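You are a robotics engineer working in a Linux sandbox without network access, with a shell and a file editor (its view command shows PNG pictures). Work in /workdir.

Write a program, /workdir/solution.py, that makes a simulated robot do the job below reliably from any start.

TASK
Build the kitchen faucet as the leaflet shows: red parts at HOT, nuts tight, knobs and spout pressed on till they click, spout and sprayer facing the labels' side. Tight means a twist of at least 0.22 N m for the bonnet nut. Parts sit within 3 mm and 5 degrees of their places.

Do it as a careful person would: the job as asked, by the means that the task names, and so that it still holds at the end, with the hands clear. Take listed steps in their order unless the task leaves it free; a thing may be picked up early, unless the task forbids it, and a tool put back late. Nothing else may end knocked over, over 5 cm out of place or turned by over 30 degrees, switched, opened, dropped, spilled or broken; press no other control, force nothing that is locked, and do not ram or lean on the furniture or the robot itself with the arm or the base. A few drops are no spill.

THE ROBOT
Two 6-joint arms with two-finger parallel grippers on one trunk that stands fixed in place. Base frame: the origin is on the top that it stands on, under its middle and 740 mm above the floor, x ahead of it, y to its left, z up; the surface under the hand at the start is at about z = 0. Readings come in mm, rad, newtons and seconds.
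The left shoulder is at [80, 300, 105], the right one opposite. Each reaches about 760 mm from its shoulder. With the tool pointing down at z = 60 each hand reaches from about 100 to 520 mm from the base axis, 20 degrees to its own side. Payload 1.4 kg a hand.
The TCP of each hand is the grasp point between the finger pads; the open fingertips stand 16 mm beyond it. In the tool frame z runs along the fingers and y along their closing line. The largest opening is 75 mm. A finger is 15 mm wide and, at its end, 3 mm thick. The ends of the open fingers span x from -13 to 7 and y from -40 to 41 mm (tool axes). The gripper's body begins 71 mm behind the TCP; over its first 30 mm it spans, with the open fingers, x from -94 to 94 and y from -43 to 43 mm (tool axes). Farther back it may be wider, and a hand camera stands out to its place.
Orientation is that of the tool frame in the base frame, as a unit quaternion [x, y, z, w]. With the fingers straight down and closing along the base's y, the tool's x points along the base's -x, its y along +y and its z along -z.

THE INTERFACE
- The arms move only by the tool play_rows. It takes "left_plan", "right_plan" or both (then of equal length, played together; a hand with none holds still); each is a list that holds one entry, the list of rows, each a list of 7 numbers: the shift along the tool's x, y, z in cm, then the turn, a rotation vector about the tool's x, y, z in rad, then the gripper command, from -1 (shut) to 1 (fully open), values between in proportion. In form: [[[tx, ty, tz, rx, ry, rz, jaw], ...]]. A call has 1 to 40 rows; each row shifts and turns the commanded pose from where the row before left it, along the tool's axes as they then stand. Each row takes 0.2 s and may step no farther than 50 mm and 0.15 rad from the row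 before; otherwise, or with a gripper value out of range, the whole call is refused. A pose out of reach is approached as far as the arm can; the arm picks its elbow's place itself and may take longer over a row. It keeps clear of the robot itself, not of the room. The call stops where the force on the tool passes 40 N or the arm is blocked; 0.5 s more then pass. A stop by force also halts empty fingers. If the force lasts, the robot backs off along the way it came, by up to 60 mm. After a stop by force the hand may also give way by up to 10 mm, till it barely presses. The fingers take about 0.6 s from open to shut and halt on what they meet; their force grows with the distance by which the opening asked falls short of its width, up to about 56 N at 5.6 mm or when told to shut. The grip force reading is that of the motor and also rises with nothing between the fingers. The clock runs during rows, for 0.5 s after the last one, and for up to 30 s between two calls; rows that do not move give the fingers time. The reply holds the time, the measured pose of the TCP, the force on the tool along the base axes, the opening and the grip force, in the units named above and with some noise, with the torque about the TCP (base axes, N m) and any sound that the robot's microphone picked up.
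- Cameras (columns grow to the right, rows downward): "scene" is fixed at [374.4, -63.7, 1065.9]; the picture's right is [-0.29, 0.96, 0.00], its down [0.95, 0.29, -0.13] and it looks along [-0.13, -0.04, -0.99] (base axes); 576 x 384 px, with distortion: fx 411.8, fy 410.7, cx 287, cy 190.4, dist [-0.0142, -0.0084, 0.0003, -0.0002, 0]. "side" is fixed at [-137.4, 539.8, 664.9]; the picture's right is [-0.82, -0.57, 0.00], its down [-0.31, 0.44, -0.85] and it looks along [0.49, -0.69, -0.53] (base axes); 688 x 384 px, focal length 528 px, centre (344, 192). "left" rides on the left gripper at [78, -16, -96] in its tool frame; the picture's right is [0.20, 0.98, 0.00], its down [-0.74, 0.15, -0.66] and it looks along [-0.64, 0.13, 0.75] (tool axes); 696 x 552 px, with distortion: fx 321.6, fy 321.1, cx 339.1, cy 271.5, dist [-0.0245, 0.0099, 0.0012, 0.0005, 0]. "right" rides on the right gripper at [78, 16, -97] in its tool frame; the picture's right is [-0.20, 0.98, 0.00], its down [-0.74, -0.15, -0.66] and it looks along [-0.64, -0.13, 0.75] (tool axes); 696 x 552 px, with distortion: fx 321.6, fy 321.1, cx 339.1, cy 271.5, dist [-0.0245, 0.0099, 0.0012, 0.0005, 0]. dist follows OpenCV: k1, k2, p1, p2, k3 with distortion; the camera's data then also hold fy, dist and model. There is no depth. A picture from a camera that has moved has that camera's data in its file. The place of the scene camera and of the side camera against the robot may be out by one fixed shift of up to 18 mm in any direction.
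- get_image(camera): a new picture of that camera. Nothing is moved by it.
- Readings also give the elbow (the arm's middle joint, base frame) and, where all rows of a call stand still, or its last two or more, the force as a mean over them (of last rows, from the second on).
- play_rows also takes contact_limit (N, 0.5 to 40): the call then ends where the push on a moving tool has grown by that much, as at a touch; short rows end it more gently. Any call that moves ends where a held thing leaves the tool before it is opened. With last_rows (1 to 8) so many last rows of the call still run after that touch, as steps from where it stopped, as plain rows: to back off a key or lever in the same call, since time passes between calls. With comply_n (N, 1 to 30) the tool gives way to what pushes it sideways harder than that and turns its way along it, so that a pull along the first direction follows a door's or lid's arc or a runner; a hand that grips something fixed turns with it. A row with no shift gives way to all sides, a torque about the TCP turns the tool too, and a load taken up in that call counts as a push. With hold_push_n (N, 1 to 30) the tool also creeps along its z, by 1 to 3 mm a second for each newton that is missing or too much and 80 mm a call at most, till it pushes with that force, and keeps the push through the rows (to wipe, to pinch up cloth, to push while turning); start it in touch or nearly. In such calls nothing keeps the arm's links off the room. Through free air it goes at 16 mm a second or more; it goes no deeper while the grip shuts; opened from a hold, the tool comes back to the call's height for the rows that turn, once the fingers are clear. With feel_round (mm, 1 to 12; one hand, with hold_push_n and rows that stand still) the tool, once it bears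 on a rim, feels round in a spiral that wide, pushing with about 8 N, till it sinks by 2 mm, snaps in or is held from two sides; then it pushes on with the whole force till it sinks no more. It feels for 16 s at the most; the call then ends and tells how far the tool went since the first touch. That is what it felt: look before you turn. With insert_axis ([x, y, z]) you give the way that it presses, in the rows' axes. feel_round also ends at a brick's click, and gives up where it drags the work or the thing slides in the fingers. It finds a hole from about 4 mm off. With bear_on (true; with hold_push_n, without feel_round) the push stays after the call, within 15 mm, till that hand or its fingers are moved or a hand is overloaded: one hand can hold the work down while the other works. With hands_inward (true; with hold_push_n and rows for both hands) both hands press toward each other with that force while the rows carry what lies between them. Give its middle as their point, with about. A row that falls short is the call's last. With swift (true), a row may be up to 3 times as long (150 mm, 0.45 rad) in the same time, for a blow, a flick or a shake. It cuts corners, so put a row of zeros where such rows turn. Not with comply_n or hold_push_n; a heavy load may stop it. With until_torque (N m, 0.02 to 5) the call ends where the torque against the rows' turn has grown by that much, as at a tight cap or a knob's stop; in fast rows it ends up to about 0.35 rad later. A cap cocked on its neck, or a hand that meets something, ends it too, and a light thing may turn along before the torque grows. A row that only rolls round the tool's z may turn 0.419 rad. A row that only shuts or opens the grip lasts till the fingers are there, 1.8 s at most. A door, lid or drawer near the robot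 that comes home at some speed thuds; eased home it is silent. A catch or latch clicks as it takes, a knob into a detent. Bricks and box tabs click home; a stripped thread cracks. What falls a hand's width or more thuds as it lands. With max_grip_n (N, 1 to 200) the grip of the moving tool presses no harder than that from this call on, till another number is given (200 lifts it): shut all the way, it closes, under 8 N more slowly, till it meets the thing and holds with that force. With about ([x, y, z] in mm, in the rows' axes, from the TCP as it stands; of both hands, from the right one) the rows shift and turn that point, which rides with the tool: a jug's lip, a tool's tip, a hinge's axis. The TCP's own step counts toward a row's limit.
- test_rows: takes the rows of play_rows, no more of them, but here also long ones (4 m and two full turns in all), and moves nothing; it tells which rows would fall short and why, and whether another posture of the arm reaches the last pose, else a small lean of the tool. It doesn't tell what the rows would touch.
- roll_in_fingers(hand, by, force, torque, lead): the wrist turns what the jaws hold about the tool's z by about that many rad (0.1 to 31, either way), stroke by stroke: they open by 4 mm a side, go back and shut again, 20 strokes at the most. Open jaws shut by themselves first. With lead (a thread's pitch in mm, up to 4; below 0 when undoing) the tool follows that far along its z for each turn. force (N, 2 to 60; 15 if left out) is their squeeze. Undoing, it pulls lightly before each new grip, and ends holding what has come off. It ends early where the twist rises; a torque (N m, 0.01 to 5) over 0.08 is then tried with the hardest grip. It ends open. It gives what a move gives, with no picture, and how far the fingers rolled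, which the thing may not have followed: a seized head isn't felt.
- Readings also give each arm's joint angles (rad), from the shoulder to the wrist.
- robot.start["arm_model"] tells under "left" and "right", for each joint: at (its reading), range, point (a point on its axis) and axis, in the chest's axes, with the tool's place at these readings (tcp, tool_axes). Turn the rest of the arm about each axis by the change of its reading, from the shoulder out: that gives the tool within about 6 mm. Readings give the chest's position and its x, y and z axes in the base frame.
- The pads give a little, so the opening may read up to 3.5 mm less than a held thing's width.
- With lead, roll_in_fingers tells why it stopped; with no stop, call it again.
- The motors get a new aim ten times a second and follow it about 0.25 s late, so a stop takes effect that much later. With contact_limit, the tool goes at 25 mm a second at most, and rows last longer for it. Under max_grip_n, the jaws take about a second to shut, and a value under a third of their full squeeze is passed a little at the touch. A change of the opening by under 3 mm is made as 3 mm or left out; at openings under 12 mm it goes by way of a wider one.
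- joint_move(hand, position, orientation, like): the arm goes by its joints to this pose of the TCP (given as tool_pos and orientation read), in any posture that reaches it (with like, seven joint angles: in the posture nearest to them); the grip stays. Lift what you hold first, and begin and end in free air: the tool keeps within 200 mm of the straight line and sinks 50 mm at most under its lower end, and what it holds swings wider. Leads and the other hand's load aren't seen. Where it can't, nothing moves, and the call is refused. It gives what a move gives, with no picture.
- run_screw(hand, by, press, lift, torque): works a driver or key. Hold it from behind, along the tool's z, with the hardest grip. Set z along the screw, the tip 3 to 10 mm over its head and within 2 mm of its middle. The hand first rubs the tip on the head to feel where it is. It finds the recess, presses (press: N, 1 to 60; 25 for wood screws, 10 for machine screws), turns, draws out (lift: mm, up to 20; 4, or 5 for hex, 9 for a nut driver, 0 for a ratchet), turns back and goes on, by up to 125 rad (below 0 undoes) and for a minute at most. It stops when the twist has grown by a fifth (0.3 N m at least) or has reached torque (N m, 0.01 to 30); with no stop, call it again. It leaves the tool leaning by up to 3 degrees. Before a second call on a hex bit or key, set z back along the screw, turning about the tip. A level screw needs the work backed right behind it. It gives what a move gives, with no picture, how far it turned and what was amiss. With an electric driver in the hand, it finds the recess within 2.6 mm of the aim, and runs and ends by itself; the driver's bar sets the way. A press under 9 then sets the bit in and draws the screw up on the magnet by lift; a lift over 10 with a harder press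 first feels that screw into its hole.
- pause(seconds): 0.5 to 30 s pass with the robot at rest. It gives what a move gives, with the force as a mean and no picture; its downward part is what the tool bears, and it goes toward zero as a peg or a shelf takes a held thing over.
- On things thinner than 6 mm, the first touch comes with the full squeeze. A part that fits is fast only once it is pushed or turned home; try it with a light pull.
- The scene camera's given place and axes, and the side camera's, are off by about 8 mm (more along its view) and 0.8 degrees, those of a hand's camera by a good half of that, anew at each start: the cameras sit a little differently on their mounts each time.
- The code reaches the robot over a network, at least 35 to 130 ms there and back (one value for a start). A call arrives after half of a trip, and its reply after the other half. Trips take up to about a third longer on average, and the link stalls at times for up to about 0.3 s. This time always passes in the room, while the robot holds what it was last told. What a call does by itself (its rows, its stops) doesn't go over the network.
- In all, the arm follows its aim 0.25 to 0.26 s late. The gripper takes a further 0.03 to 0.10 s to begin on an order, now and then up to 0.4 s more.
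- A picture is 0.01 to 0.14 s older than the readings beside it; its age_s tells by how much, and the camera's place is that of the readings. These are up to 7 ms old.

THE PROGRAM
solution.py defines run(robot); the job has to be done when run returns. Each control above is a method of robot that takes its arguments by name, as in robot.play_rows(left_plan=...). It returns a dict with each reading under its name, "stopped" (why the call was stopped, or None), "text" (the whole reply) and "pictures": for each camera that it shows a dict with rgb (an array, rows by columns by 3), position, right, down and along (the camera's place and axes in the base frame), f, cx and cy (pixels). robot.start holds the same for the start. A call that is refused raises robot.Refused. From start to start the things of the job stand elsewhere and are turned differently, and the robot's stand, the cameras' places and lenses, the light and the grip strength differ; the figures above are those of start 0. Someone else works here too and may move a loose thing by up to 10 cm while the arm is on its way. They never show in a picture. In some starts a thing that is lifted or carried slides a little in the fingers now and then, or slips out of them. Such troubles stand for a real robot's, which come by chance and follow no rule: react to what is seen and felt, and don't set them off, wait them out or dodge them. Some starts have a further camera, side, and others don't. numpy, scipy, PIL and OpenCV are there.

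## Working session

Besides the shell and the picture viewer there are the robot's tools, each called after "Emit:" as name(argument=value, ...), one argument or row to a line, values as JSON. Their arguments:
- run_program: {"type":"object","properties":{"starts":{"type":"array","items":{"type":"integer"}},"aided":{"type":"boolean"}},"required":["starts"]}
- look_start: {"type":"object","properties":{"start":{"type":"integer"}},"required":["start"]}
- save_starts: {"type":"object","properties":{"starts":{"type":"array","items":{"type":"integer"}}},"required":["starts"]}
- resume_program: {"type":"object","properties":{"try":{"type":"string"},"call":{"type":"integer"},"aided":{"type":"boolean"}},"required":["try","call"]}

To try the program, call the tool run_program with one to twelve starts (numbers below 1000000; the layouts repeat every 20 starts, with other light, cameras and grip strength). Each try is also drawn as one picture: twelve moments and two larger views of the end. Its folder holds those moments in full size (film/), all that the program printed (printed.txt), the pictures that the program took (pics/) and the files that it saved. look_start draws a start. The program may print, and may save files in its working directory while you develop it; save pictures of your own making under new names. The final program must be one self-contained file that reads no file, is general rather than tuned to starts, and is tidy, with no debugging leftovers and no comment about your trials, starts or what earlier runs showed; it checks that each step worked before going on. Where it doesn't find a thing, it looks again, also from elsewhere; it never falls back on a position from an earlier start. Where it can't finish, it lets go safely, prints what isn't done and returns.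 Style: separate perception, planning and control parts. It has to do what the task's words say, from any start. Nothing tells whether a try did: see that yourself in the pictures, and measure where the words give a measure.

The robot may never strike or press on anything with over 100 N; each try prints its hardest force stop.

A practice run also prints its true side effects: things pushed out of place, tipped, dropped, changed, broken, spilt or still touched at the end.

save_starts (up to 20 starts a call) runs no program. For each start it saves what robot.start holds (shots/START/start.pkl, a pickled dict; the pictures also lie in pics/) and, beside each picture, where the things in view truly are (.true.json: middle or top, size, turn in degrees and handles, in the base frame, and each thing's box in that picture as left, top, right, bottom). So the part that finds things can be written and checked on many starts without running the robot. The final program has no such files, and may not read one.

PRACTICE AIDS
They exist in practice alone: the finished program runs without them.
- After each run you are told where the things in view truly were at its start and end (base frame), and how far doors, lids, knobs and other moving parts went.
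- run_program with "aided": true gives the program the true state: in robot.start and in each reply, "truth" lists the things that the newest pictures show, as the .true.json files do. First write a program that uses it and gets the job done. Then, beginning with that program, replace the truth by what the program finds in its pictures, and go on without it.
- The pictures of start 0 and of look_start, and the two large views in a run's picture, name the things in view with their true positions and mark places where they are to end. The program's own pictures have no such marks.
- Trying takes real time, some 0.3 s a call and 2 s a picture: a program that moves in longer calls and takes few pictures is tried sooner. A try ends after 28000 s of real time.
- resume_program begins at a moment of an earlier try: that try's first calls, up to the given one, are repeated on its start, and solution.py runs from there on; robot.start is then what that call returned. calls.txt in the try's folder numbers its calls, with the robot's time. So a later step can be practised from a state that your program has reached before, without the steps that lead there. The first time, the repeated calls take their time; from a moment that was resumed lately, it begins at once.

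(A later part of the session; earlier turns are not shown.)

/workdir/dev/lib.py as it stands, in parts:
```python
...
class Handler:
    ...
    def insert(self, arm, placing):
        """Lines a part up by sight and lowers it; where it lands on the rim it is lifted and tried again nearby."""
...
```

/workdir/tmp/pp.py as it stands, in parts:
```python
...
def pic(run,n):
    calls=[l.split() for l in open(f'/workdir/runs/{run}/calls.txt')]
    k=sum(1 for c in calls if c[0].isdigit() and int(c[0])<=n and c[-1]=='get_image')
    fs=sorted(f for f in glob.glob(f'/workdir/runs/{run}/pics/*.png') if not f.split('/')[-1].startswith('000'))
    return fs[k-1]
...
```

View /workdir/tmp/a.png

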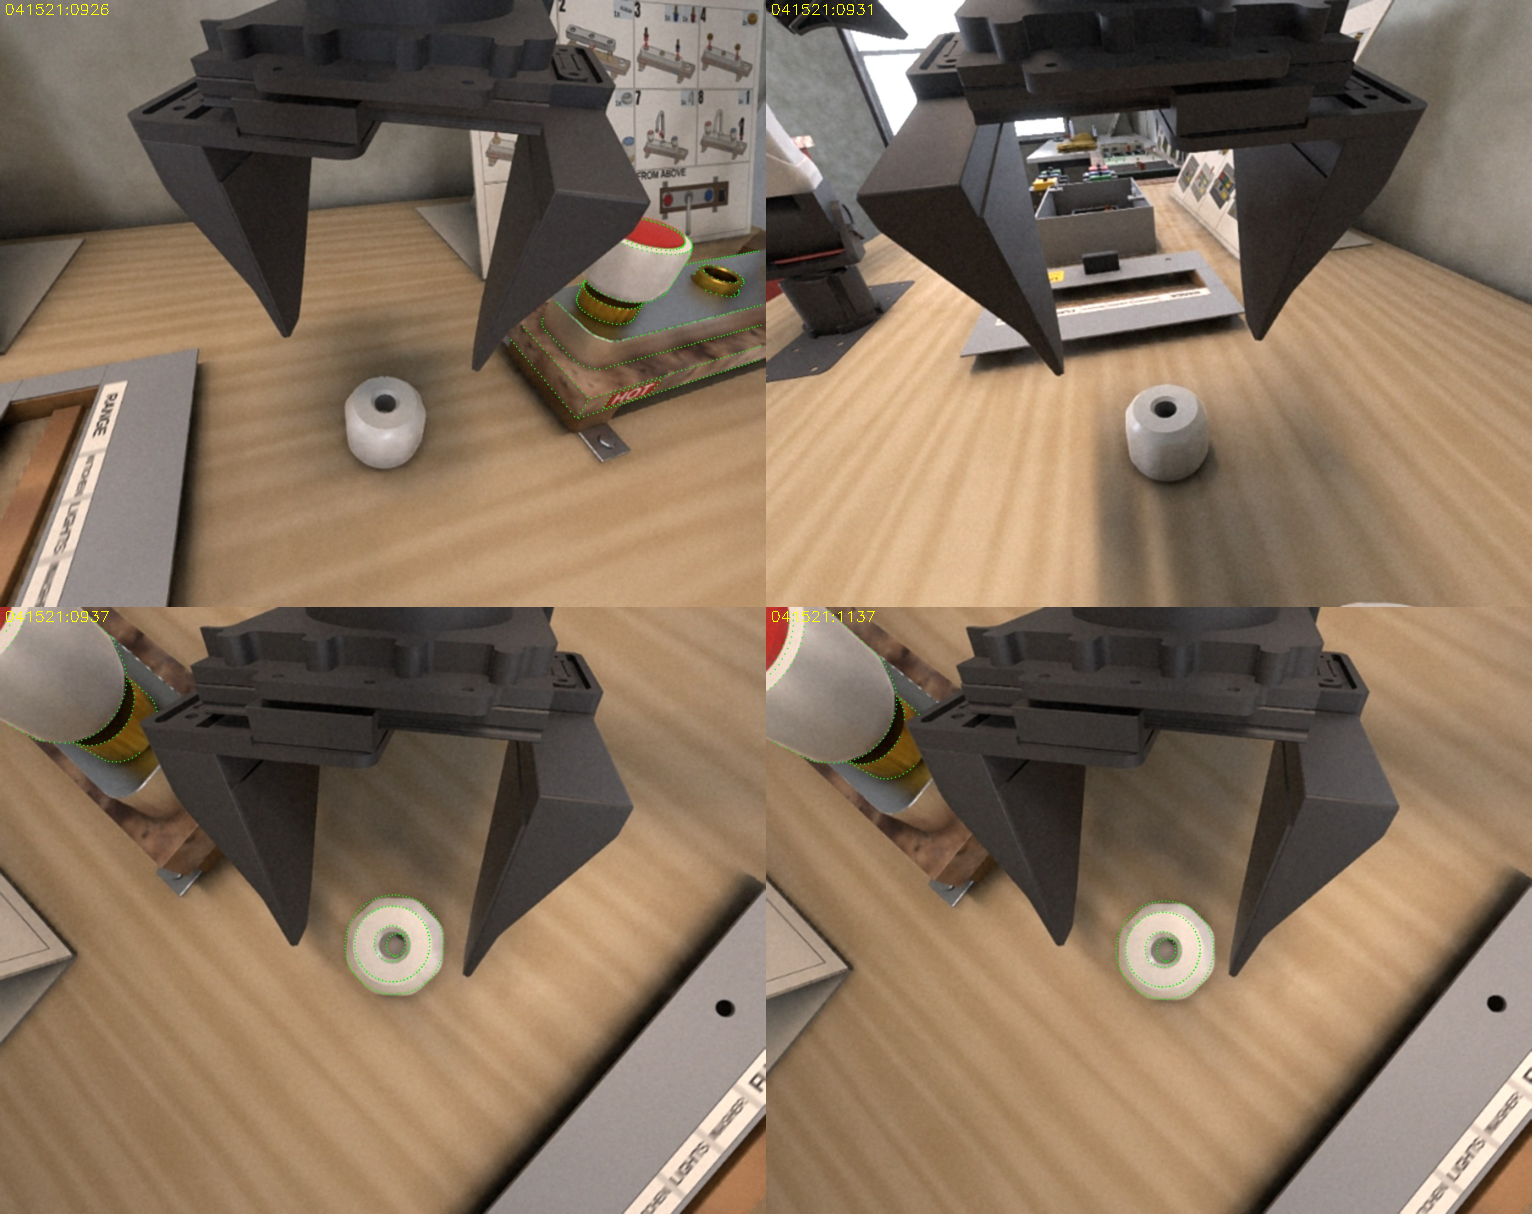

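```bash
cd /workdir && cat src/30_view.py src/32_belief.py; grep -n "knob" -A12 src/20_kit.py | head -40
```

```text
# ======================================================================================
# Perception: pictures and the fitting of outlines
# ======================================================================================

CONTRAST = np.array([[0.33, 0.34, 0.33], [1.1, -1.1, 0.0], [0.45, 0.45, -0.9]], np.float32)


def stated_pose(picture):
    u, _, v = np.linalg.svd(np.array([picture["right"], picture["down"], picture["along"]], float).T)
    return pose(picture["position"], u @ v)


def ramp(values, start, end):
    return np.clip((values - start) / (end - start), 0, 1)


def tints(rgb):
    """For each pixel the logarithms of red over green, of green over blue, and of green."""
    red, green, blue = np.moveaxis(np.log(cv2.GaussianBlur(rgb, (0, 0), 0.7) + 8), -1, 0)
    return np.stack([red - green, green - blue, green], -1)


def colour_maps(tint, glare):
    """How much each pixel looks like each of the kit's colours, from its tint relative to the table's."""
    u, v, light = np.moveaxis(tint, -1, 0)
    red, blue = ramp(u - np.maximum(v, 0), 0.2, 0.45), ramp(-u - v, 0.4, 0.65)
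    brass, grey = ramp(v - u + np.clip(u, 0, 0.2), 0.18, 0.38), ramp(-u - v, 0.1, 0.22) * (1 - blue)
    table = ramp(np.hypot(u, v), 0.1, 0.05) * ramp(light, -1.5, -1.1)
    table = np.maximum(table, 0.5 * glare * (1 - brass) * (1 - red) * (1 - blue))
    unrest = np.sqrt(np.abs(cv2.GaussianBlur(light ** 2, (0, 0), 2) - cv2.GaussianBlur(light, (0, 0), 2) ** 2))
    return {"red": red, "blue": blue, "brass": brass, "white": grey * ramp(light, -0.9, -0.4),
            "chrome": np.maximum(grey, 0.7 * ramp(unrest, 0.1, 0.25) * (1 - brass)),
            "black": ramp(-u - v, 0.1, 0.22) * ramp(light, -0.3, -0.7),
            "wood": ramp(np.hypot(u - 0.14, v - 0.14), 0.14, 0.07),
            "stone": ramp(u - v, 0.03, 0.09) * (1 - red) * (1 - blue) * (1 - grey),
            "table": table, "bare": cv2.erode(table, np.ones((3, 3)))}


class View:
    """One picture, with the arm's posture and the pose of its camera."""

    def __init__(self, picture, posture, camera):
        self.posture, self.camera = posture, camera
        self.rgb = cv2.GaussianBlur(picture["rgb"].astype(np.float32), (0, 0), 0.6)
        self.size = np.array(self.rgb.shape[1::-1])
        self.clear = np.pad(np.ones(self.size[::-1] - 8, np.uint8), 4)
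        self.colours, self.blurred = {}, {}
        self.focal = np.array([picture["f"], picture.get("fy", picture["f"])], float)
        self.centre = np.array([picture["cx"], picture["cy"]], float)
        self.distortion = np.array(picture.get("dist", np.zeros(5)), float)

    def pixels(self, local):
        """Where points given in the camera's frame show in the picture."""
        xy = np.clip(local[..., :2] / np.maximum(local[..., 2:], 5.0), -2, 2)
        x, y = xy[..., 0], xy[..., 1]
        k1, k2, p1, p2, _ = self.distortion
        r2 = x * x + y * y
        gain = 1 + r2 * (k1 + k2 * r2)
        bent = np.stack([x * gain + 2 * p1 * x * y + p2 * (r2 + 2 * x * x),
                         y * gain + 2 * p2 * x * y + p1 * (r2 + 2 * y * y)], -1)
        return bent * self.focal + self.centre

    def project(self, points):
        return self.pixels(carry(inverse(self.camera), points))

    def cover(self, mask, corners, margin):
        """Clears in a mask what lies behind the convex body with these corners."""
        local = carry(inverse(self.camera), corners)
        local = local[local[:, 2] > 5]
        if len(local) > 2:
            hull = cv2.convexHull(np.round(self.pixels(local)).astype(np.int32))
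            cv2.fillConvexPoly(mask, hull, 0)
            cv2.polylines(mask, [hull], True, 0, 2 * margin)

    def shows(self, pixels):
        return sample(self.clear, pixels) > 0

    def likeness(self, colour, pixels, blur):
        key = colour, max(1, round(blur / 2))
        if key not in self.blurred:
            self.blurred[key] = cv2.GaussianBlur(self.colours[colour], (0, 0), key[1])
        return np.where(self.shows(pixels), sample(self.blurred[key], pixels) / 255, 0.3)

    def normals(self, local, directions):
        step = unit(self.pixels(local + 0.2 * directions) - self.pixels(local))
        return np.stack([-step[..., 1], step[..., 0]], -1)

    def edges(self, pixels, normals, window):
        """For each pixel the likeliest edge along its normal: the offset to it and its contrast."""
        steps = np.arange(-window - 1.5, window + 1.51, 0.5)
        sideways = normals[:, None, None, ::-1] * [1, -1] * np.array([-1.0, 0.0, 1.0])[:, None]
        places = pixels[:, None, None] + steps[:, None, None] * normals[:, None, None] + sideways
        profile = sample(self.rgb, places).mean(2) @ CONTRAST.T
        slope = np.linalg.norm(profile[:, 2:] - profile[:, :-2], axis=2)
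        level = profile[:, :, 0].mean(1, keepdims=True) + 15
        left, middle, right = slope[:, :-2], slope[:, 1:-1], slope[:, 2:]
        peak = (middle > left) & (middle >= right)
        merit = peak * np.sqrt(middle) * np.exp(-0.5 * (steps[2:-2] / window) ** 2 * 2)
        at = np.arange(len(pixels)), merit.argmax(1)
        bend = np.minimum(left[at] - 2 * middle[at] + right[at], -1e-6)
        offset = steps[2:-2][at[1]] + 0.25 * np.clip((left[at] - right[at]) / bend, -1, 1)
        return offset, peak[at] * middle[at] / level[:, 0]

    def contrast(self, pixels, normals, reach):
        """How strongly the picture changes across each pixel's normal, from 0 to 1."""
        a = sample(self.rgb, pixels + reach * normals) @ CONTRAST.T
        b = sample(self.rgb, pixels - reach * normals) @ CONTRAST.T
        change = np.linalg.norm(a - b, axis=-1) / (0.5 * (a[..., 0] + b[..., 0]) + 15)
        return np.where(self.shows(pixels), change / (change + 0.15), 0.25)


class Outline:
    """The edges that a thing shows in a view, and how they move with a filter's unknowns."""

    def __init__(self, view, points, directions, to_camera, unknowns, columns, share=1.0):
        self.view, self.points, self.directions, self.to_camera, self.share = view, points, directions, to_camera, share
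        self.gains, frame = np.zeros((6, len(unknowns))), to_camera(unknowns)
        for column in columns:
            step = 1e-4 * (np.arange(len(unknowns)) == column)
            self.gains[:, column] = difference(to_camera(unknowns + step), frame) / 1e-4

    def place(self, unknowns, points=None):
        """The points' pixels, and how these move with a nudge of the thing in the camera's frame."""
        frame = self.to_camera(unknowns)
        local = carry(frame, self.points if points is None else points)
        depth = np.maximum(local[:, 2], 5.0)[:, None, None]
        slopes = np.concatenate([np.broadcast_to(np.eye(2), (len(local), 2, 2)), -local[:, :2, None] / depth], 2)
        slopes = slopes * self.view.focal[:, None] / depth
        return self.view.pixels(local), np.concatenate([slopes, np.cross((local - frame[:3, 3])[:, None], slopes)], 2)

    def normals(self, unknowns):
        frame = self.to_camera(unknowns)
        return self.view.normals(carry(frame, self.points), self.directions @ frame[:3, :3].T)

    def match(self, unknowns, window):
        """For each point: how far its edge lies off, how a nudge changes that, and how far to trust it."""
        (pixels, slopes), normals = self.place(unknowns), self.normals(unknowns)
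        offsets, contrast = self.view.edges(pixels, normals, window)
        trust = contrast ** 2 / (contrast ** 2 + 0.04 ** 2) * self.view.shows(pixels)
        return offsets, np.einsum("ni,nij->nj", normals, slopes), trust

    def likeness(self, unknowns, spots):
        """For each colour, how well the picture agrees with the thing's spots of it."""
        return {colour: self.view.likeness(colour, self.place(unknowns, points)[0], 1).mean() for colour, points in spots.items()}

    def boldness(self, unknowns):
        """The contrast across all of the outline, less what plain ground would give."""
        return np.sum(self.view.contrast(self.place(unknowns)[0], self.normals(unknowns), 1.3) - 0.33)

    def support(self, unknowns):
        """The share of the points that have an edge right where they show; long straight runs count less."""
        offsets, _, trust = self.match(unknowns, 2)
        shown, normals = self.view.shows(self.place(unknowns)[0]), self.normals(unknowns)
        weights = shown / (0.2 + np.mean(np.exp(25 * ((normals @ normals[::3].T) ** 2 - 1)), 1))
        return weights @ (trust * (np.abs(offsets) < 0.9)) / max(weights.sum(), 25)


class Belief:
    """A Kalman filter over named groups of unknowns."""
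    PIXEL_NOISE = 1.5

    def __init__(self):
        self.slots, self.mean, self.covariance = {}, np.zeros(0), np.zeros((0, 0))

    def restart(self, key, spread, mean=0.0):
        if key not in self.slots:
            self.slots[key] = slice(len(self.mean), len(self.mean) + len(spread))
            self.mean, self.covariance = np.pad(self.mean, (0, len(spread))), np.pad(self.covariance, (0, len(spread)))
        self.loosen(key, spread, keep=0.0)
        self.mean[self.slots[key]] = mean

    def loosen(self, key, spread, keep=1.0):
        """Keeps a share of a group's values and adds doubt to them."""
        slot, keep = self.slots[key], np.broadcast_to(keep, np.shape(spread))
        self.mean[slot] *= keep
        self.covariance[slot] *= keep[:, None]
        self.covariance[:, slot] *= keep
        self.covariance[slot, slot] += np.diag(np.square(spread))

    def columns(self, keys):
        return [k for key in keys for k in range(len(self.mean))[self.slots[key]]]

    def learn(self, predict, observed, noise):
        """Takes in that a function of the unknowns was observed to have these values."""
        expected = predict(self.mean)
        slopes = np.array([predict(self.mean + step) - expected for step in 1e-4 * np.eye(len(self.mean))]).T / 1e-4
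        cross = self.covariance @ slopes.T
        gain = cross @ np.linalg.inv(slopes @ cross + np.diag(np.broadcast_to(noise, expected.shape) ** 2))
        self.mean, self.covariance = self.mean + gain @ (observed - expected), self.covariance - gain @ cross.T

    def fit(self, outlines, windows, start=None):
        """The mean and covariance that the outlines' edges lead to; nothing is changed yet."""
        gains = np.vstack([outline.gains for outline in outlines])
        cross = self.covariance @ gains.T
        spread, unknowns = gains @ cross, self.mean if start is None else start
        for window in windows:
            matches = [outline.match(unknowns, window) for outline in outlines]
            offsets, trust = (np.concatenate([match[k] for match in matches]) for k in (0, 2))
            slopes = block_diag(*[match[1] for match in matches])
            wanted = offsets + slopes @ gains @ (unknowns - self.mean)
            for scale in np.maximum(window * np.array([0.6, 0.4, 0.3, 0.2, 0.2]), 0.5):
                misses = wanted - slopes @ (gains @ (unknowns - self.mean))
                weighted = slopes.T * trust / (1 + (misses / scale) ** 2) ** 2 / self.PIXEL_NOISE ** 2
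                told = weighted @ slopes
                share = np.linalg.inv(np.eye(len(told)) + told @ spread)
                unknowns = self.mean + cross @ share @ weighted @ wanted
        covariance = self.covariance - cross @ share @ told @ cross.T
        return unknowns, (covariance + covariance.T) / 2

    def guesses(self, outline, spots, count):
        """Searches the range of doubt, coarse to fine, for where the outline and its coloured spots fit best."""
        cross = self.covariance @ outline.gains.T
        sizes, axes = np.linalg.eigh(outline.gains @ cross)
        sizes = np.maximum(sizes, 1e-12)
        few = np.linspace(0, len(outline.points) - 1, min(len(outline.points), 120)).astype(int)
        pixels, slopes = (a[few] for a in outline.place(self.mean))
        normals, root = outline.normals(self.mean)[few], axes * np.sqrt(sizes)
        _, reach, modes = np.linalg.svd(slopes.reshape(-1, 6) @ root / np.sqrt(len(few)), full_matrices=False)
        nudges = root @ modes.T
        spots = {colour: outline.place(self.mean, points) for colour, points in spots.items()}

        def merits(cells, step):
            total = outline.view.contrast(pixels + np.einsum("nij,cj->cni", slopes @ nudges, cells), normals, step).mean(1)
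            for colour, (places, moves) in spots.items():
                places = places + np.einsum("nij,cj->cni", moves @ nudges, cells)
                total += outline.view.likeness(colour, places, step).mean(1) / len(spots)
            return total - 0.004 * np.sum(cells ** 2, 1)

        step = 1.5
        while np.prod(2 * np.floor(3.2 * reach / step) + 1) > 6000:
            step *= 1.25
        cells = lattice([np.arange(-n, n + 1) for n in np.floor(3.2 * reach / step)]) * step / reach
        cells = cells[np.linalg.norm(cells, axis=1) < 4]
        while True:
            cells = cells[spread_out(cells, merits(cells, step), step / reach, 3 * count)]
            if step < 2:
                break
            step /= 2
            around = lattice([(-1, 0, 1) if 2.5 * r > step else (0,) for r in reach]) * step / reach
            cells = (cells[:, None] + around[np.count_nonzero(around, axis=1) <= 3]).reshape(-1, 6)
        return [self.mean + cross @ (axes / sizes) @ axes.T @ nudges @ cell for cell in cells[:count]]


def overall(likeness):
    """One measure for the likeness in all colours; chrome has none of its own."""
    return np.exp(np.mean(np.log(np.add(list(likeness.values()), 0.01)))) if likeness else 0.8


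def spread_out(cells, merits, apart, count):
    """The numbers of the best cells, none of them a close neighbour of a better one."""
    chosen, merits = [], merits.copy()
    while len(chosen) < count and np.isfinite(merits.max()):
        chosen.append(merits.argmax())
        merits[np.all(np.abs(cells - cells[chosen[-1]]) < np.multiply(1.01, apart), 1)] = -np.inf
    return chosen
23:def knob(colour):
24-    return Shape(Lathe([(8.2, -0.4), (17.3, -0.4), (17.4, 0.1), (21.3, 1.5), (23.6, 5.9), (23.8, 27.2), (22.5, 32.9),
25-                        (18.9, 33.2), (0, 33.2), (0, 24), (6, 24), (6, 1.8), (8.1, 0.1)], "white"),
26-                 Lathe([(0, 33), (18.9, 33), (18.8, 33.9), (0, 36)], colour))
27-
28-
29-def arc_point(angle):
30-    """A point in the middle of the spout's arc, counted from the top of its riser."""
31-    return np.array([60 * (np.cos(angle) - 1), 0.0, 118 + 60 * np.sin(angle)])
32-
33-
34-def gooseneck():
35-    return Tube([(0, 0, 51), *map(arc_point, np.linspace(0, np.pi, 19)), (-120, 0, 114)], 9.4, "chrome")
```

```bash
cd /workdir && for s in 522 523 524 525; do echo "== $s"; grep "STEP" runs/041_start$s/log.txt | sed 's/STEP//;s/ [0-9]*s\]/]/' | tr '\n' ' '; echo; done; ./lg 041_start522 1240 1330 s | cut -c1-140 | head -40
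```

```text
== 522
[0]  0 seat deck plate [66]  1 seat red cartridge [191]  2 seat blue cartridge [291]  3 seat bonnet nut [390]  4 tighten bonnet nut [443]  5 seat bonnet nut [543]  6 tighten bonnet nut [602]  7 seat red knob [661]  8 press red knob [680]  9 seat blue knob [856]  10 press blue knob [880]  11 seat spout ring [1011]  12 seat spout [1134]  13 face spout [1134]  14 press spout [1155]  15 face spout [1155]  16 seat side sprayer 
== 523
[0]  0 seat deck plate [227]  1 seat red cartridge [463]  2 seat blue cartridge [780]  5 seat bonnet nut [1049]  11 seat spout ring [1471]  12 seat spout [1605]  13 face spout [1605]  14 press spout [1627]  15 face spout [1627]  16 seat side sprayer 
== 524
[0]  0 seat deck plate [105]  1 seat red cartridge [157]  2 seat blue cartridge [272]  3 seat bonnet nut [375]  4 tighten bonnet nut [423]  5 seat bonnet nut [520]  6 tighten bonnet nut [569]  7 seat red knob [717]  8 press red knob [738]  9 seat blue knob [1034]  11 seat spout ring [1125]  12 seat spout [1240]  13 face spout [1278]  14 press spout [1299]  15 face spout [1299]  16 seat side sprayer [1469]  17 face side sprayer 
== 525
[0]  0 seat deck plate [156]  1 seat red cartridge [278]  2 seat blue cartridge [415]  3 seat bonnet nut [563]  4 tighten bonnet nut [626]  5 seat bonnet nut [732]  6 tighten bonnet nut [783]  7 seat red knob [877]  8 press red knob [897]  9 seat blue knob [1137]  10 press blue knob [1160]  11 seat spout ring [1257]  12 seat spout [1432]  13 face spout [1470]  14 press spout [1491]  15 face spout [1491]  16 seat side sprayer [1682]  17 face side sprayer 
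1273 find side sprayer 0.0 18s
1273 MISSING ['side sprayer']
1277 see r 
1277 find side sprayer 0.0 18s
1279 see r 
1279 find side sprayer 0.0 34s
1281 see r 
1281 find side sprayer 0.0 19s
1282 >> right hand out of reach, approached as far as the arm can: row 25 (row 25: the arm would meet the other arm; short by 12.0 mm and 0.
1283 see r 
1283 find side sprayer 0.0 37s
1285 >> right hand out of reach, approached as far as the arm can: row 2 (row 2: the arm would meet the other arm; short by 12.0 mm and 0.05
1286 see r 
1286 find side sprayer 0.0 30s
1286 !! seat side sprayer: how the side sprayer lies is not clear
1289 >> right hand out of reach, approached as far as the arm can: row 1 (row 1: joint 4 at its end (1 is at the shoulder); short by 26.0 mm
1290 >> right hand out of reach, approached as far as the arm can: row 1 (row 1: joint 4 at its end (1 is at the shoulder); short by 6.0 mm 
1324 find side sprayer 0.35 [37.5 267.8 53.7] tilt 141 23s
1328 see r 
1328 find side sprayer 0.34 [7.0 384.8 151.0] tilt 93 16s
1328 !! seat side sprayer: how the side sprayer lies is not clear
```

```bash
cd /workdir && ./lg 041_start523 0 260 s | cut -c1-140 | head -120
```

```text
0 STEP 0 seat deck plate
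33 find spout ring 0.49 [197.0 -288.8 7.3] tilt 0 5s
37 see l pla .69 4.4/0.4; pla .68 4.4/0.5
41 see l pla .65 0.7/0.2; pla .65 0.8/0.3
44 felt [-0.7 -0.5 -0.3] [-0.2 0.0 0.0] F [-1.3, 1.9, 0.2]
44 reached deck plate left cost 0.9 pitch 20 head -136 lean 20 [-0.0 -2.3 21.8] goal None miss [-0.7 -0.5 -0.3]
45 gap 53.4 52.5
45 way_out [-17.3 10.0 0.0]
59 see l pla .66 1.1/1.9; pla .67 1.0/1.9
60 !! seat deck plate: the deck plate is stuck, or slid in the fingers
99 see bod .76 1.4/0.1; pla .79 0.5/0.2; pla .80 0.8/0.2
102 see bod .68 0.7/0.1; pla .75 0.3/0.1; pla .76 0.3/0.2
103 felt [-1.1 0.7 -0.6] [0.3 0.1 -0.3] F [-0.6, -0.3, 0.5]
103 reached deck plate right cost 1.0 pitch 10 head 39 lean 10 [0.0 1.2 21.5] goal None miss [-1.1 0.7 -0.6]
104 gap 53.7 53.0
104 way_out [-20.0 0.0 0.0]
114 see r pla .80 0.4/1.3; pla .76 0.5/1.1; bod .67 1.2/0.2
114 DROP deck plate row 2 of 13
116 !! seat deck plate: practice drop
119 see r pla .15 0.0/0.2; pla .15 4.1/8.5; pla .21 29.0/9.8; pla .10 0.0/0.0; pla .09 0.0/0.0; pla .17 0.0/0.0; pla .18 0.0/0.0; pla .15 0.
121 >> row 3 (right): touch
122 >> row 3 (right): touch
122 felt [-1.0 -4.1 22.8] [-0.7 -0.1 -0.1] F [-0.8, -2.3, -1.2]
123 !! seat deck plate: the deck plate does not go into its place
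127 see r pla .15 1.5/2.5; pla .17 5.0/9.4; pla .16 21.6/5.8; pla .15 0.0/0.0; pla .10 0.0/0.0; pla .15 0.0/0.0; pla .16 0.0/0.0; pla .14 0.
129 >> row 3 (right): touch
130 >> row 3 (right): touch
130 felt [-2.6 -3.8 23.5] [-0.7 -0.1 -0.1] F [0.3, -0.7, -0.5]
131 !! seat deck plate: the deck plate does not go into its place
135 see r pla .16 1.1/2.2; pla .17 7.1/7.2; pla .15 27.7/5.3; pla .15 0.0/0.0; pla .10 0.0/0.0; pla .14 0.0/0.0; pla .15 0.0/0.0; pla .15 0.
137 >> row 3 (right): touch
138 >> row 4 (right): touch
138 felt [-3.6 -5.1 23.6] [-0.9 0.2 0.1] F [-0.3, 0.4, 0.0]
139 !! seat deck plate: the deck plate does not go into its place
143 see r pla .15 1.9/2.3; pla .19 8.3/12.8; pla .18 35.7/9.8; pla .14 0.0/0.0; pla .10 0.0/0.0; pla .15 0.0/0.0; pla .13 0.0/0.0; pla .13 0
145 >> row 3 (right): touch
146 >> row 3 (right): touch
146 felt [-3.8 -6.6 23.5] [-1.2 0.3 -0.3] F [-0.5, -1.3, -0.2]
147 !! seat deck plate: the deck plate does not go into its place
151 see r pla .14 1.3/2.8; pla .17 5.9/8.6; pla .17 22.1/1.9; pla .14 0.0/0.0; pla .10 0.0/0.0; pla .15 0.0/0.0; pla .16 0.0/0.0; pla .15 0.
153 >> row 3 (right): touch
154 >> row 3 (right): touch
154 felt [-2.3 -5.9 23.2] [-1.2 0.1 -0.4] F [-0.8, 0.1, 0.6]
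155 !! seat deck plate: the deck plate does not go into its place
159 see r pla .15 0.7/1.6; pla .18 7.6/6.3; pla .16 30.3/9.4; pla .15 0.0/0.0; pla .10 0.0/0.0; pla .15 0.0/0.0; pla .15 0.0/0.0; pla .14 0.
161 >> row 3 (right): touch
162 >> row 3 (right): touch
162 felt [-3.3 -3.2 23.3] [-0.6 0.1 -0.3] F [-0.1, 0.1, -0.1]
163 !! seat deck plate: the deck plate does not go into its place
167 see r pla .16 2.0/2.3; pla .15 6.0/9.2; pla .16 22.4/5.7; pla .14 0.0/0.0; pla .09 0.0/0.0; pla .12 0.0/0.0; pla .12 0.0/0.0; pla .13 0.
169 >> row 3 (right): touch
170 >> row 3 (right): touch
170 felt [-3.8 -5.2 23.3] [-0.9 0.3 -0.0] F [-0.6, -0.4, 0.3]
171 !! parking: the deck plate does not go into its place
175 see r pla .15 2.0/2.2; pla .16 7.7/8.0; pla .17 28.4/3.7; pla .16 0.0/0.0; pla .09 0.0/0.0; pla .14 0.0/0.0; pla .14 0.0/0.0; pla .14 0.
177 >> row 3 (right): touch
178 >> row 4 (right): touch
178 felt [-3.4 -4.6 23.1] [-0.5 0.0 -0.1] F [0.0, 0.0, 1.0]
179 !! parking: the deck plate does not go into its place
183 see r pla .13 1.7/2.1; pla .17 4.9/8.3; pla .14 20.4/3.4; pla .14 0.0/0.0; pla .09 0.0/0.0; pla .14 0.0/0.0; pla .14 0.0/0.0; pla .16 0.
185 >> row 3 (right): touch
186 >> row 3 (right): touch
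186 felt [-0.8 -3.3 23.1] [-0.5 0.1 -0.1] F [-0.1, 0.2, -0.3]
187 !! parking: the deck plate does not go into its place
191 see r pla .16 1.5/2.7; pla .15 8.2/12.3; pla .19 35.6/9.7; pla .16 0.0/0.0; pla .08 0.0/0.0; pla .14 0.0/0.0; pla .16 0.0/0.0; pla .16 0
193 >> row 3 (right): touch
194 >> row 3 (right): touch
194 felt [-0.8 -2.9 23.2] [-0.3 -0.3 -0.3] F [0.1, 1.4, 0.9]
195 !! parking: the deck plate does not go into its place
199 see r pla .13 2.0/2.4; pla .16 4.9/10.1; pla .17 24.1/3.6; pla .11 0.0/0.0; pla .10 0.0/0.0; pla .16 0.0/0.0; pla .16 0.0/0.0; pla .13 0
201 >> row 3 (right): touch
202 >> row 3 (right): touch
202 felt [-1.8 -2.9 23.2] [-0.5 -0.0 0.0] F [-0.7, 0.3, 0.6]
203 !! parking: the deck plate does not go into its place
207 see r pla .15 2.0/2.4; pla .18 6.9/11.9; pla .15 29.5/5.7; pla .15 0.0/0.0; pla .10 0.0/0.0; pla .16 0.0/0.0; pla .14 0.0/0.0; pla .13 0
209 >> row 3 (right): touch
210 >> row 3 (right): touch
210 felt [-1.3 -2.1 23.4] [-0.4 0.0 -0.1] F [0.1, -0.2, -0.9]
211 !! parking: the deck plate does not go into its place
215 see r pla .15 1.4/2.6; pla .16 6.3/7.9; pla .17 35.7/9.8; pla .14 0.0/0.0; pla .10 0.0/0.0; pla .13 0.0/0.0; pla .16 0.0/0.0; pla .13 0.
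217 >> row 3 (right): touch
218 >> row 3 (right): touch
218 felt [-3.1 -5.8 23.5] [-1.0 0.2 -0.2] F [0.3, 0.2, 1.0]
219 !! parking: the deck plate does not go into its place
223 see r pla .16 1.8/2.2; pla .16 3.5/10.1; pla .18 24.5/2.6; pla .13 0.0/0.0; pla .08 0.0/0.0; pla .14 0.0/0.0; pla .15 0.0/0.0; pla .13 0
225 >> row 3 (right): touch
226 >> row 3 (right): touch
226 felt [-3.8 -5.7 23.0] [-0.8 0.0 -0.1] F [0.6, 0.1, 1.3]
227 !! parking: the deck plate does not go into its place
227 STEP 1 seat red cartridge
233 see bod .83 1.6/0.2; kno .80 0.3/0.2; kno .79 0.8/0.1; car .62 0.4/0.2; car .64 0.4/11.7; car .73 0.0/0.8
237 see l kno .73 0.5/0.7; kno .67 0.2/0.0; nut .81 1.0/0.1; car .68 0.1/0.3; car .70 0.2/2.5
238 felt [0.1 -0.1 0.2] [-0.2 -0.4 -0.1] F [0.5, 1.1, 1.0]
238 reached red cartridge left cost 0.4 pitch 10 head 8 lean 10 [1.2 -0.0 49.5] goal None miss [0.1 -0.1 0.2]
239 gap 10.6 52.7
241 see l car .73 0.8/1.2; car .72 0.7/1.9; kno .72 0.2/0.1; nut .83 0.3/0.1
241 DROP red cartridge row 0 of 10
243 !! seat red cartridge: practice drop
245 see l car .08 0.4/0.3; car .16 22.1/10.7; car .25 20.2/15.6; car .23 0.0/0.0; car .21 0.0/0.0; car .12 0.0/0.0; car .17 0.0/0.0; car .19
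248 felt [-4.3 -0.4 -2.0] [-0.0 1.0 -0.2] F [-1.4, -0.6, 0.0]
248 down red cartridge [360.0 220.0 0.0] tilt 0 is 1 pitch 8
252 see l kno .74 0.7/0.2; kno .75 0.4/0.0; nut .78 0.1/0.2; car .16 11.3/0.0; car .23 33.2/10.9
252 !! seat red cartridge: the red cartridge is not where it was
259 see r pla .18 0.4/4.0; pla .20 12.2/10.6; pla .18 28.1/5.1; pla .11 0.0/0.0; pla .09 0.0/0.0; pla .16 0.0/0.0; pla .15 0.0/0.0; pla .20 
```

```bash
cd /workdir && ./lg 041_start524 738 1035 s | grep -v "^[0-9]* see . $" | cut -c1-130 | head -70; ./lg 041_start523 45 61 s b t| cut -c1-150
```

```text
738 left red knob [0.7 0.9 0.8 0.0]
738 STEP 9 seat blue knob
740 see l kno .65 0.7/0.4; kno .66 1.0/7.4
743 see l kno .57 1.0/1.1; kno .67 0.6/1.4
745 felt [1.2 0.8 1.3] [0.1 -0.2 0.1] F [-0.3, 0.5, 1.5]
745 reached blue knob left cost 0.9 pitch 39 head -15 lean 38 [-3.4 0.9 24.1] goal None miss [1.2 0.8 1.3]
746 gap 45.3 57.7
748 see l kno .51 0.8/1.6; kno .51 1.5/1.7; kno .55 0.6/1.0
748 DROP blue knob row 3 of 17
750 !! seat blue knob: practice drop
752 see l kno .11 0.3/0.1; kno .14 15.5/1.4; kno .23 24.1/4.9; kno .17 0.0/0.0; kno .14 0.0/0.0; kno .16 0.0/0.0; kno .18 0.0/0.0;
754 felt [1.3 -1.3 2.6] [-0.1 -0.6 -0.0] F [-1.0, 0.7, 1.5]
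754 down blue knob [440.0 200.0 0.0] tilt 0 is 1 pitch 40
758 see l kno .15 2.9/0.0; kno .17 41.7/0.9
758 !! seat blue knob: the blue knob is not where it was
793 find blue knob 0.39 [525.9 481.8 20.7] tilt 122 8s
796 find blue knob 0.4 [528.7 484.7 16.2] tilt 124 11s
798 find blue knob 0.37 [531.1 486.7 15.7] tilt 56 13s
800 find blue knob 0.0 10s
802 find blue knob 0.0 22s
804 find blue knob 0.0 28s
804 !! seat blue knob: how the blue knob lies is not clear
840 find blue knob 0.0 9s
840 MISSING ['blue knob']
843 find blue knob 0.34 [447.2 327.6 43.7] tilt 82 9s
845 find blue knob 0.0 9s
847 find blue knob 0.33 [406.5 330.0 23.7] tilt 90 16s
849 find blue knob 0.0 13s
851 find blue knob 0.0 16s
851 !! seat blue knob: how the blue knob lies is not clear
886 find blue knob 0.41 [523.4 482.5 24.9] tilt 125 9s
889 find blue knob 0.42 [527.6 483.5 17.3] tilt 124 9s
891 find blue knob 0.34 [242.2 336.6 16.9] tilt 92 15s
893 find blue knob 0.0 13s
895 find blue knob 0.33 [526.4 545.5 19.9] tilt 46 15s
897 find blue knob 0.0 15s
897 !! seat blue knob: how the blue knob lies is not clear
933 find blue knob 0.33 [529.3 548.9 17.2] tilt 67 15s
936 find blue knob 0.0 10s
938 find blue knob 0.0 13s
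940 find blue knob 0.0 10s
942 find blue knob 0.0 10s
944 find blue knob 0.0 10s
944 !! seat blue knob: how the blue knob lies is not clear
979 find blue knob 0.47 [532.4 545.1 14.5] tilt 58 17s
982 find blue knob 0.39 [533.4 474.4 23.7] tilt 90 9s
984 find blue knob 0.33 [533.1 474.4 23.7] tilt 90 11s
984 plan blue knob -> body left 9.0 0s
984 plan blue knob -> table left 5.8 6s
984 plan blue knob -> table left 5.8 6s
986 see l kno .24 4.2/5.2; kno .26 27.6/14.6
986 !! seat blue knob: the blue knob is not where it was
1022 find blue knob 0.0 11s
1022 MISSING ['blue knob']
1025 find blue knob 0.4 [531.1 480.7 22.1] tilt 115 16s
1027 find blue knob 0.0 12s
1029 find blue knob 0.0 14s
1031 find blue knob 0.0 21s
1033 find blue knob 0.0 15s
1033 !! seat blue knob: how the blue knob lies is not clear
1034 STEP 11 seat spout ring
45 gap 53.4 52.5
45 way_out [-17.3 10.0 0.0]
47 bear 0 moved [1.7 0.6 -0.4] [0.0 -0.1 0.1] F [1.3, -0.8, 0.4] T [0.79, 0.59, -0.32]
49 bear 0 moved [3.1 -0.8 -0.4] [-0.2 -0.5 0.0] F [1.2, 0.5, 0.8] T [0.38, 0.35, -0.18]
51 bear 0 moved [3.5 -0.1 -0.1] [-0.2 -0.7 -0.2] F [0.8, 1.1, -0.4] T [0.23, 0.22, -0.11]
53 bear 0 moved [4.7 -0.3 -0.5] [-0.2 -0.8 -0.1] F [0.3, 1.7, -1.1] T [0.16, 0.14, -0.09]
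55 bear 0 moved [6.0 -0.2 -0.2] [-0.1 -1.2 -0.1] F [0.8, -1.1, -0.7] T [0.1, 0.0, -0.1]
56 bear 0 moved [1.1 0.4 0.3] [0.0 -0.0 0.2] F [-0.4, -2.5, 0.7] T [0.15, -0.06, -0.01]
59 see l pla .66 1.1/1.9; pla .67 1.0/1.9
60 !! seat deck plate: the deck plate is stuck, or slid in the fingers
61 bear 0 moved [0.4 -0.5 0.7] [-0.1 -0.0 -0.1] F [0.0, -0.8, 0.6] T [0.02, 0.03, 0.01]
```

```bash
cd /workdir && ./crop 2 0.5 0 0 1392 1104 041_start524 843 796 041_start523 41 59
```

```text
(no output)
```

View /workdir/tmp/a.png

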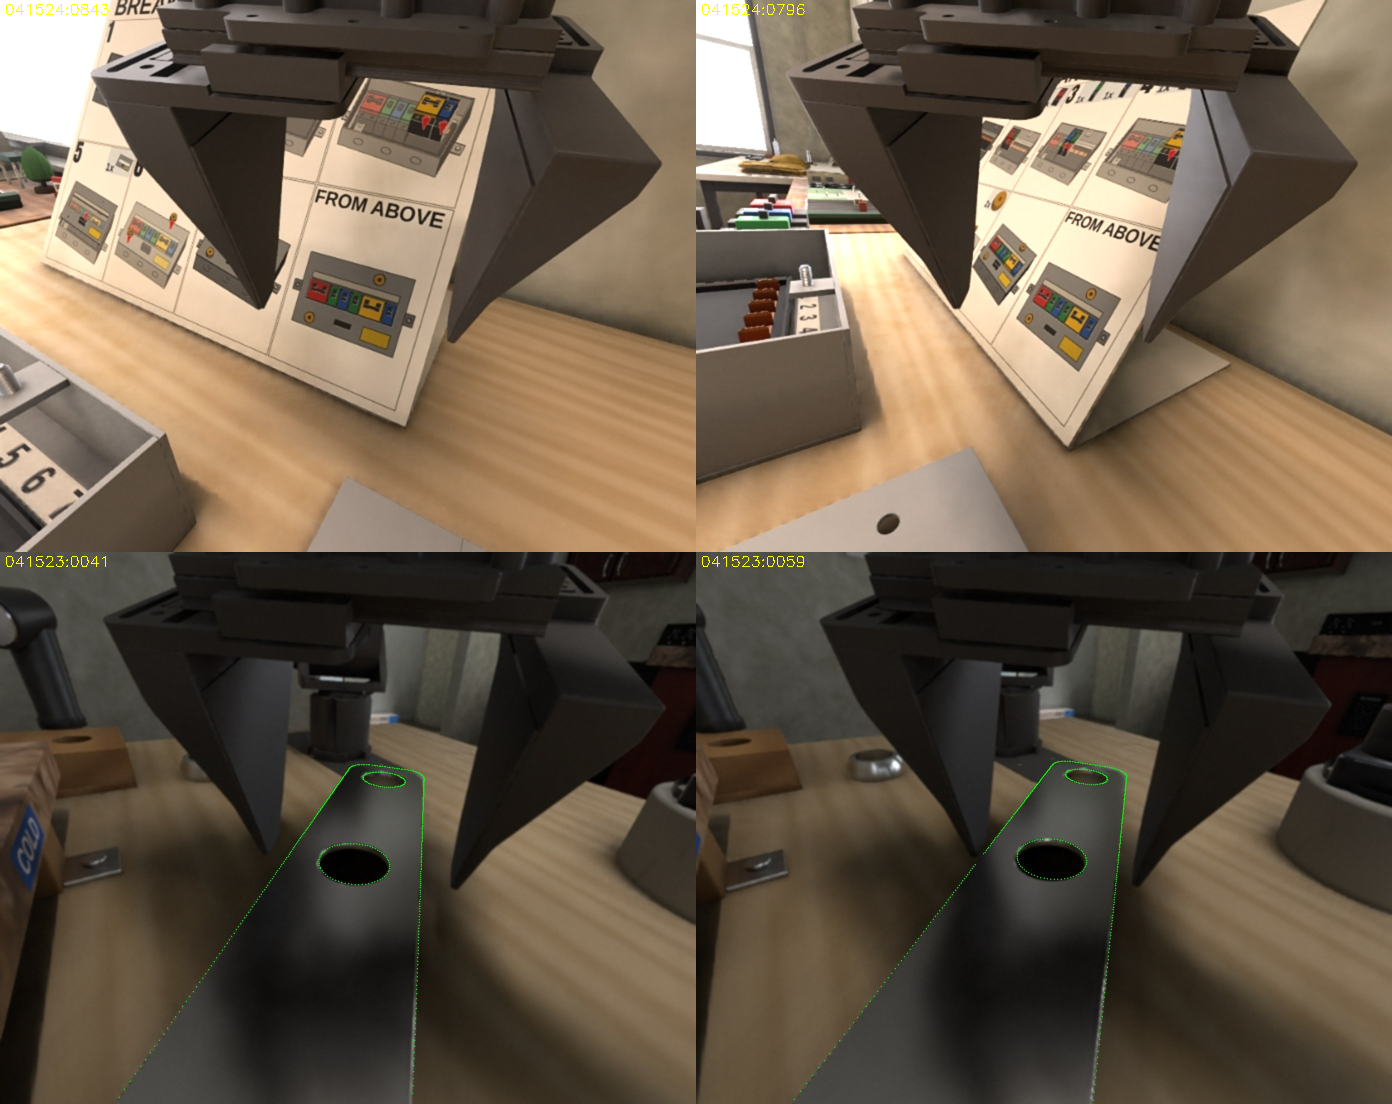

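```bash
cd /workdir && cat tmp/pp.py; ls runs/041_start524/pics | sed -n 1,5p; ls runs/041_start524/film
```

```text
import sys,glob,cv2,numpy as np
def pic(run,n):
    calls=[l.split() for l in open(f'/workdir/runs/{run}/calls.txt')]
    k=sum(1 for c in calls if c[0].isdigit() and int(c[0])<=n and c[-1]=='get_image')
    fs=sorted(f for f in glob.glob(f'/workdir/runs/{run}/pics/*.png') if not f.split('/')[-1].startswith('000'))
    return fs[k-1]
if __name__=='__main__':
    ims=[]
    for run,a,b in (('031_start5',479,481),('031_start10',448,450)):
        A,B=(cv2.imread(pic(run,n))[::-1,::-1] for n in (a,b));print(pic(run,a),pic(run,b))
        e=cv2.Canny(cv2.GaussianBlur(A,(0,0),1),20,50);C=B.copy();C[e>0]=(0,255,0)
        ims.append(np.hstack([cv2.resize(x[220:552,280:660],None,fx=2,fy=2) for x in (A,C)]))
    cv2.imwrite('/workdir/tmp/a.png',np.vstack(ims))
000_left.json
000_left.png
000_right.json
000_right.png
000_scene.json
00_0s.png
01_86s.png
02_152s.png
03_335s.png
04_522s.png
05_819s.png
06_1136s.png
07_1401s.png
08_1736s.png
09_2389s.png
10_2954s.png
11_3578s.png
```

```bash
cd /workdir && python3 - <<'EOF'
import sys;sys.path.insert(0,'tmp')
from pp import pic
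import cv2,numpy as np,glob
ims=[]
for n in range(758,794):
    try: f=pic('041_start524',n)
    except: continue
    if f not in [i for i,_ in ims] and 'left' in f: ims.append((f,n))
print([(f.split('/')[-1],n) for f,n in ims])
I=[cv2.resize(cv2.imread(f),None,fx=.7,fy=.7,interpolation=cv2.INTER_AREA) for f,_ in ims[1:7]]
while len(I)<6: I.append(I[0]*0)
cv2.imwrite('tmp/a.png',np.vstack([np.hstack(I[:3]),np.hstack(I[3:])]))
EOF
```

```text
[('153_left.png', 769), ('158_left.png', 785), ('161_left.png', 787), ('165_left.png', 789), ('167_left.png', 791), ('171_left.png', 793)]
```

View /workdir/tmp/a.png

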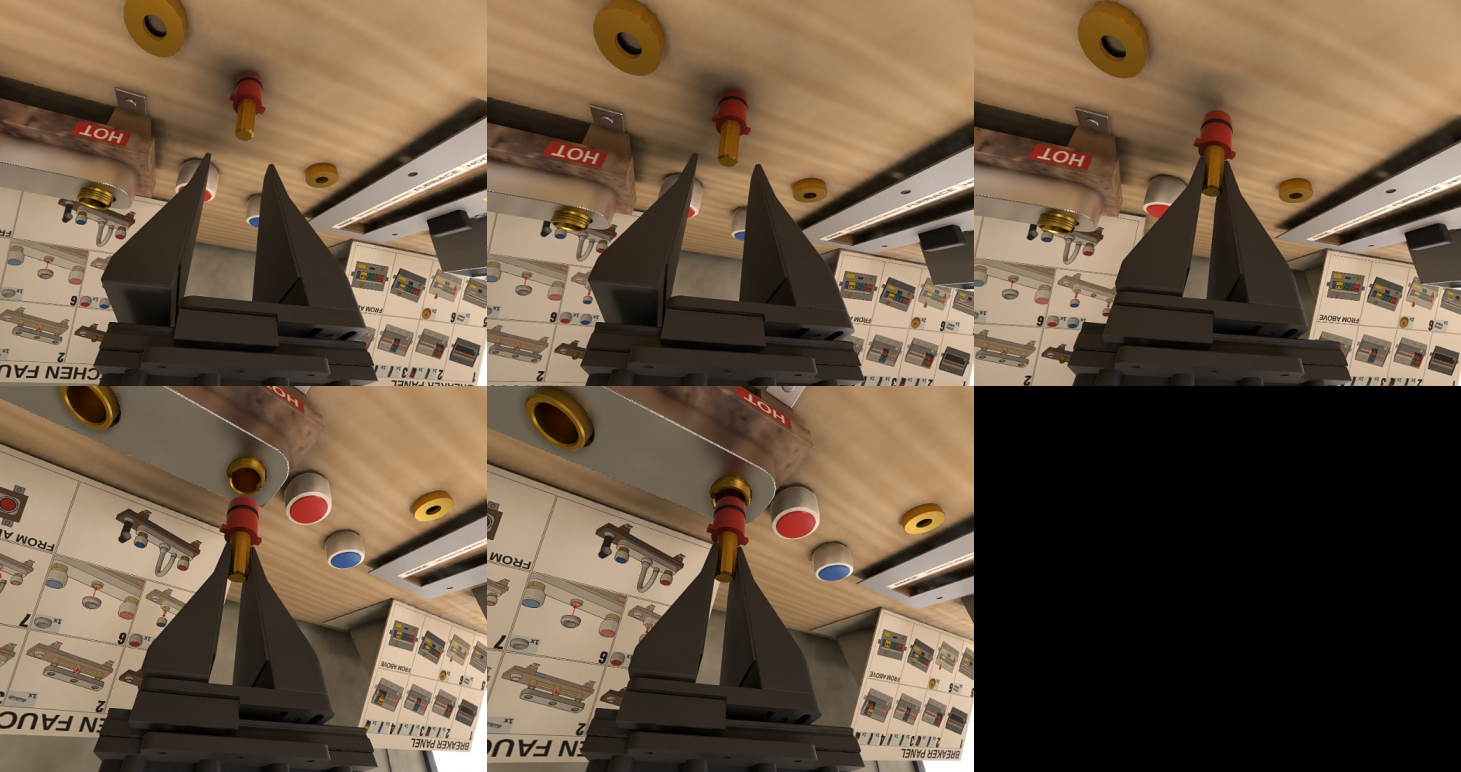

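```bash
cd /workdir && ls runs/041_start524/pics | sort -n | tail -3; grep -n "^ *76[0-9]" runs/041_start524/calls.txt | head -4; python3 - <<'EOF'
import cv2,numpy as np,glob
fs=[f for f in glob.glob('runs/041_start524/pics/*left.png') if 758<int(f.split('/')[-1].split('_')[0])<794]
fs.sort(key=lambda f:int(f.split('/')[-1].split('_')[0]));print(fs)
I=[cv2.resize(cv2.imread(f),None,fx=.7,fy=.7,interpolation=cv2.INTER_AREA) for f in fs[:6]]
while len(I)<6: I.append(I[0]*0)
cv2.imwrite('tmp/a.png',np.vstack([np.hstack(I[:3]),np.hstack(I[3:])]))
EOF
```

```text
1559_right.png
1568_right.json
1568_right.png
760:760 1614.9 s play_rows
761:761 1616.2 s play_rows
762:762 1617.1 s play_rows
763:763 1620.6 s play_rows
['runs/041_start524/pics/762_left.png', 'runs/041_start524/pics/765_left.png', 'runs/041_start524/pics/767_left.png', 'runs/041_start524/pics/771_left.png', 'runs/041_start524/pics/775_left.png', 'runs/041_start524/pics/779_left.png', 'runs/041_start524/pics/793_left.png']
```

View /workdir/tmp/a.png

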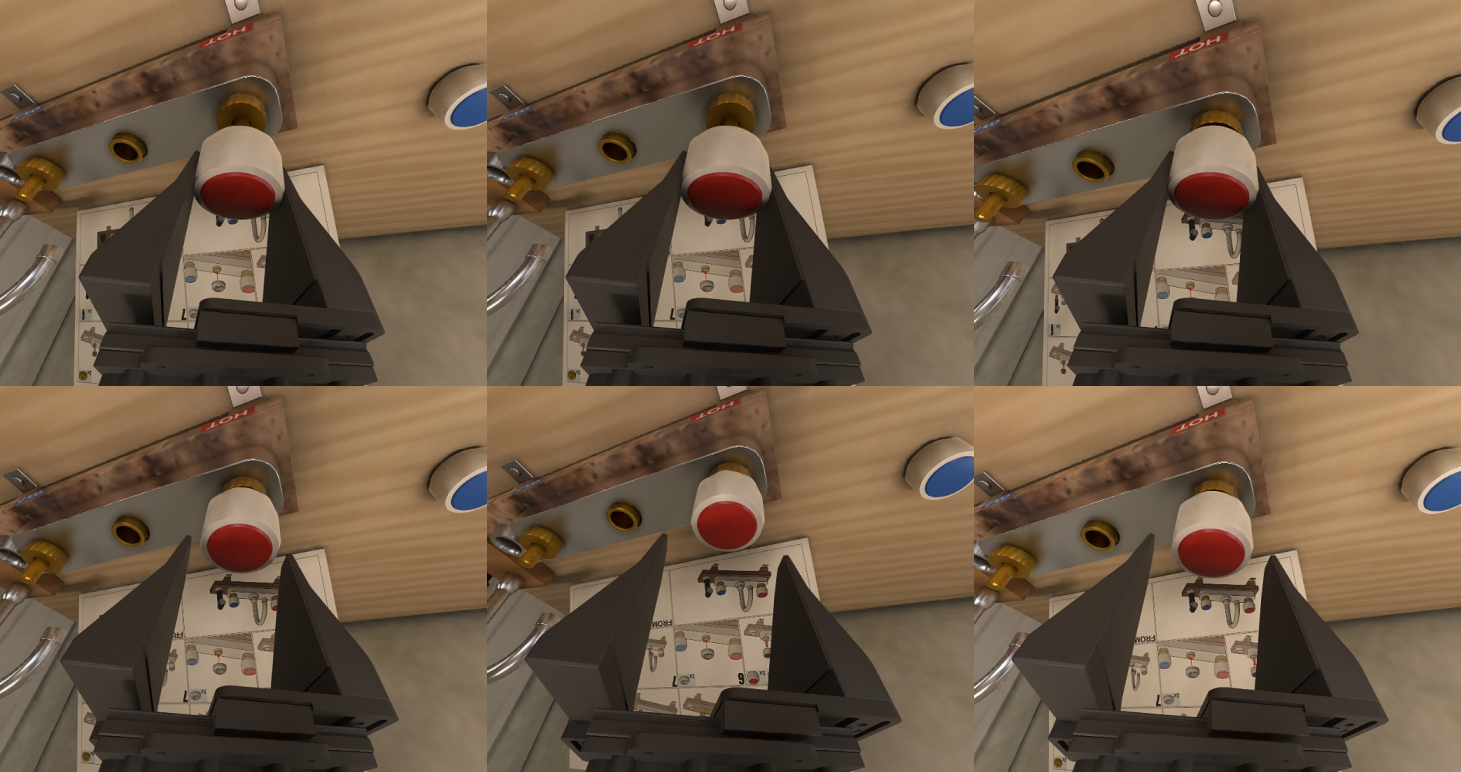

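```bash
cd /workdir && sed -i "s|fs=sorted(f for f in glob.glob(f'/workdir/runs/{run}/pics/\*.png') if not f.split('/')\[-1\].startswith('000'))|fs=sorted((f for f in glob.glob(f'/workdir/runs/{run}/pics/*.png') if not f.split('/')[-1].startswith('000')),key=lambda f:int(f.split('/')[-1].split('_')[0]))|" tmp/pp.py && python3 - <<'EOF'
import sys;sys.path.insert(0,'tmp')
from pp import pic
import cv2,numpy as np,glob
ims=list(dict.fromkeys(pic('041_start524',n) for n in range(760,794)));ims=[f for f in ims if 'left' in f][-7:]
print(ims)
I=[cv2.resize(cv2.imread(f),None,fx=.7,fy=.7,interpolation=cv2.INTER_AREA) for f in ims[1:7]]
while len(I)<6: I.append(I[0]*0)
cv2.imwrite('tmp/a.png',np.vstack([np.hstack(I[:3]),np.hstack(I[3:])]))
EOF
```

```text
['/workdir/runs/041_start524/pics/814_left.png', '/workdir/runs/041_start524/pics/821_left.png', '/workdir/runs/041_start524/pics/823_left.png', '/workdir/runs/041_start524/pics/825_left.png', '/workdir/runs/041_start524/pics/827_left.png', '/workdir/runs/041_start524/pics/829_left.png', '/workdir/runs/041_start524/pics/831_left.png']
```

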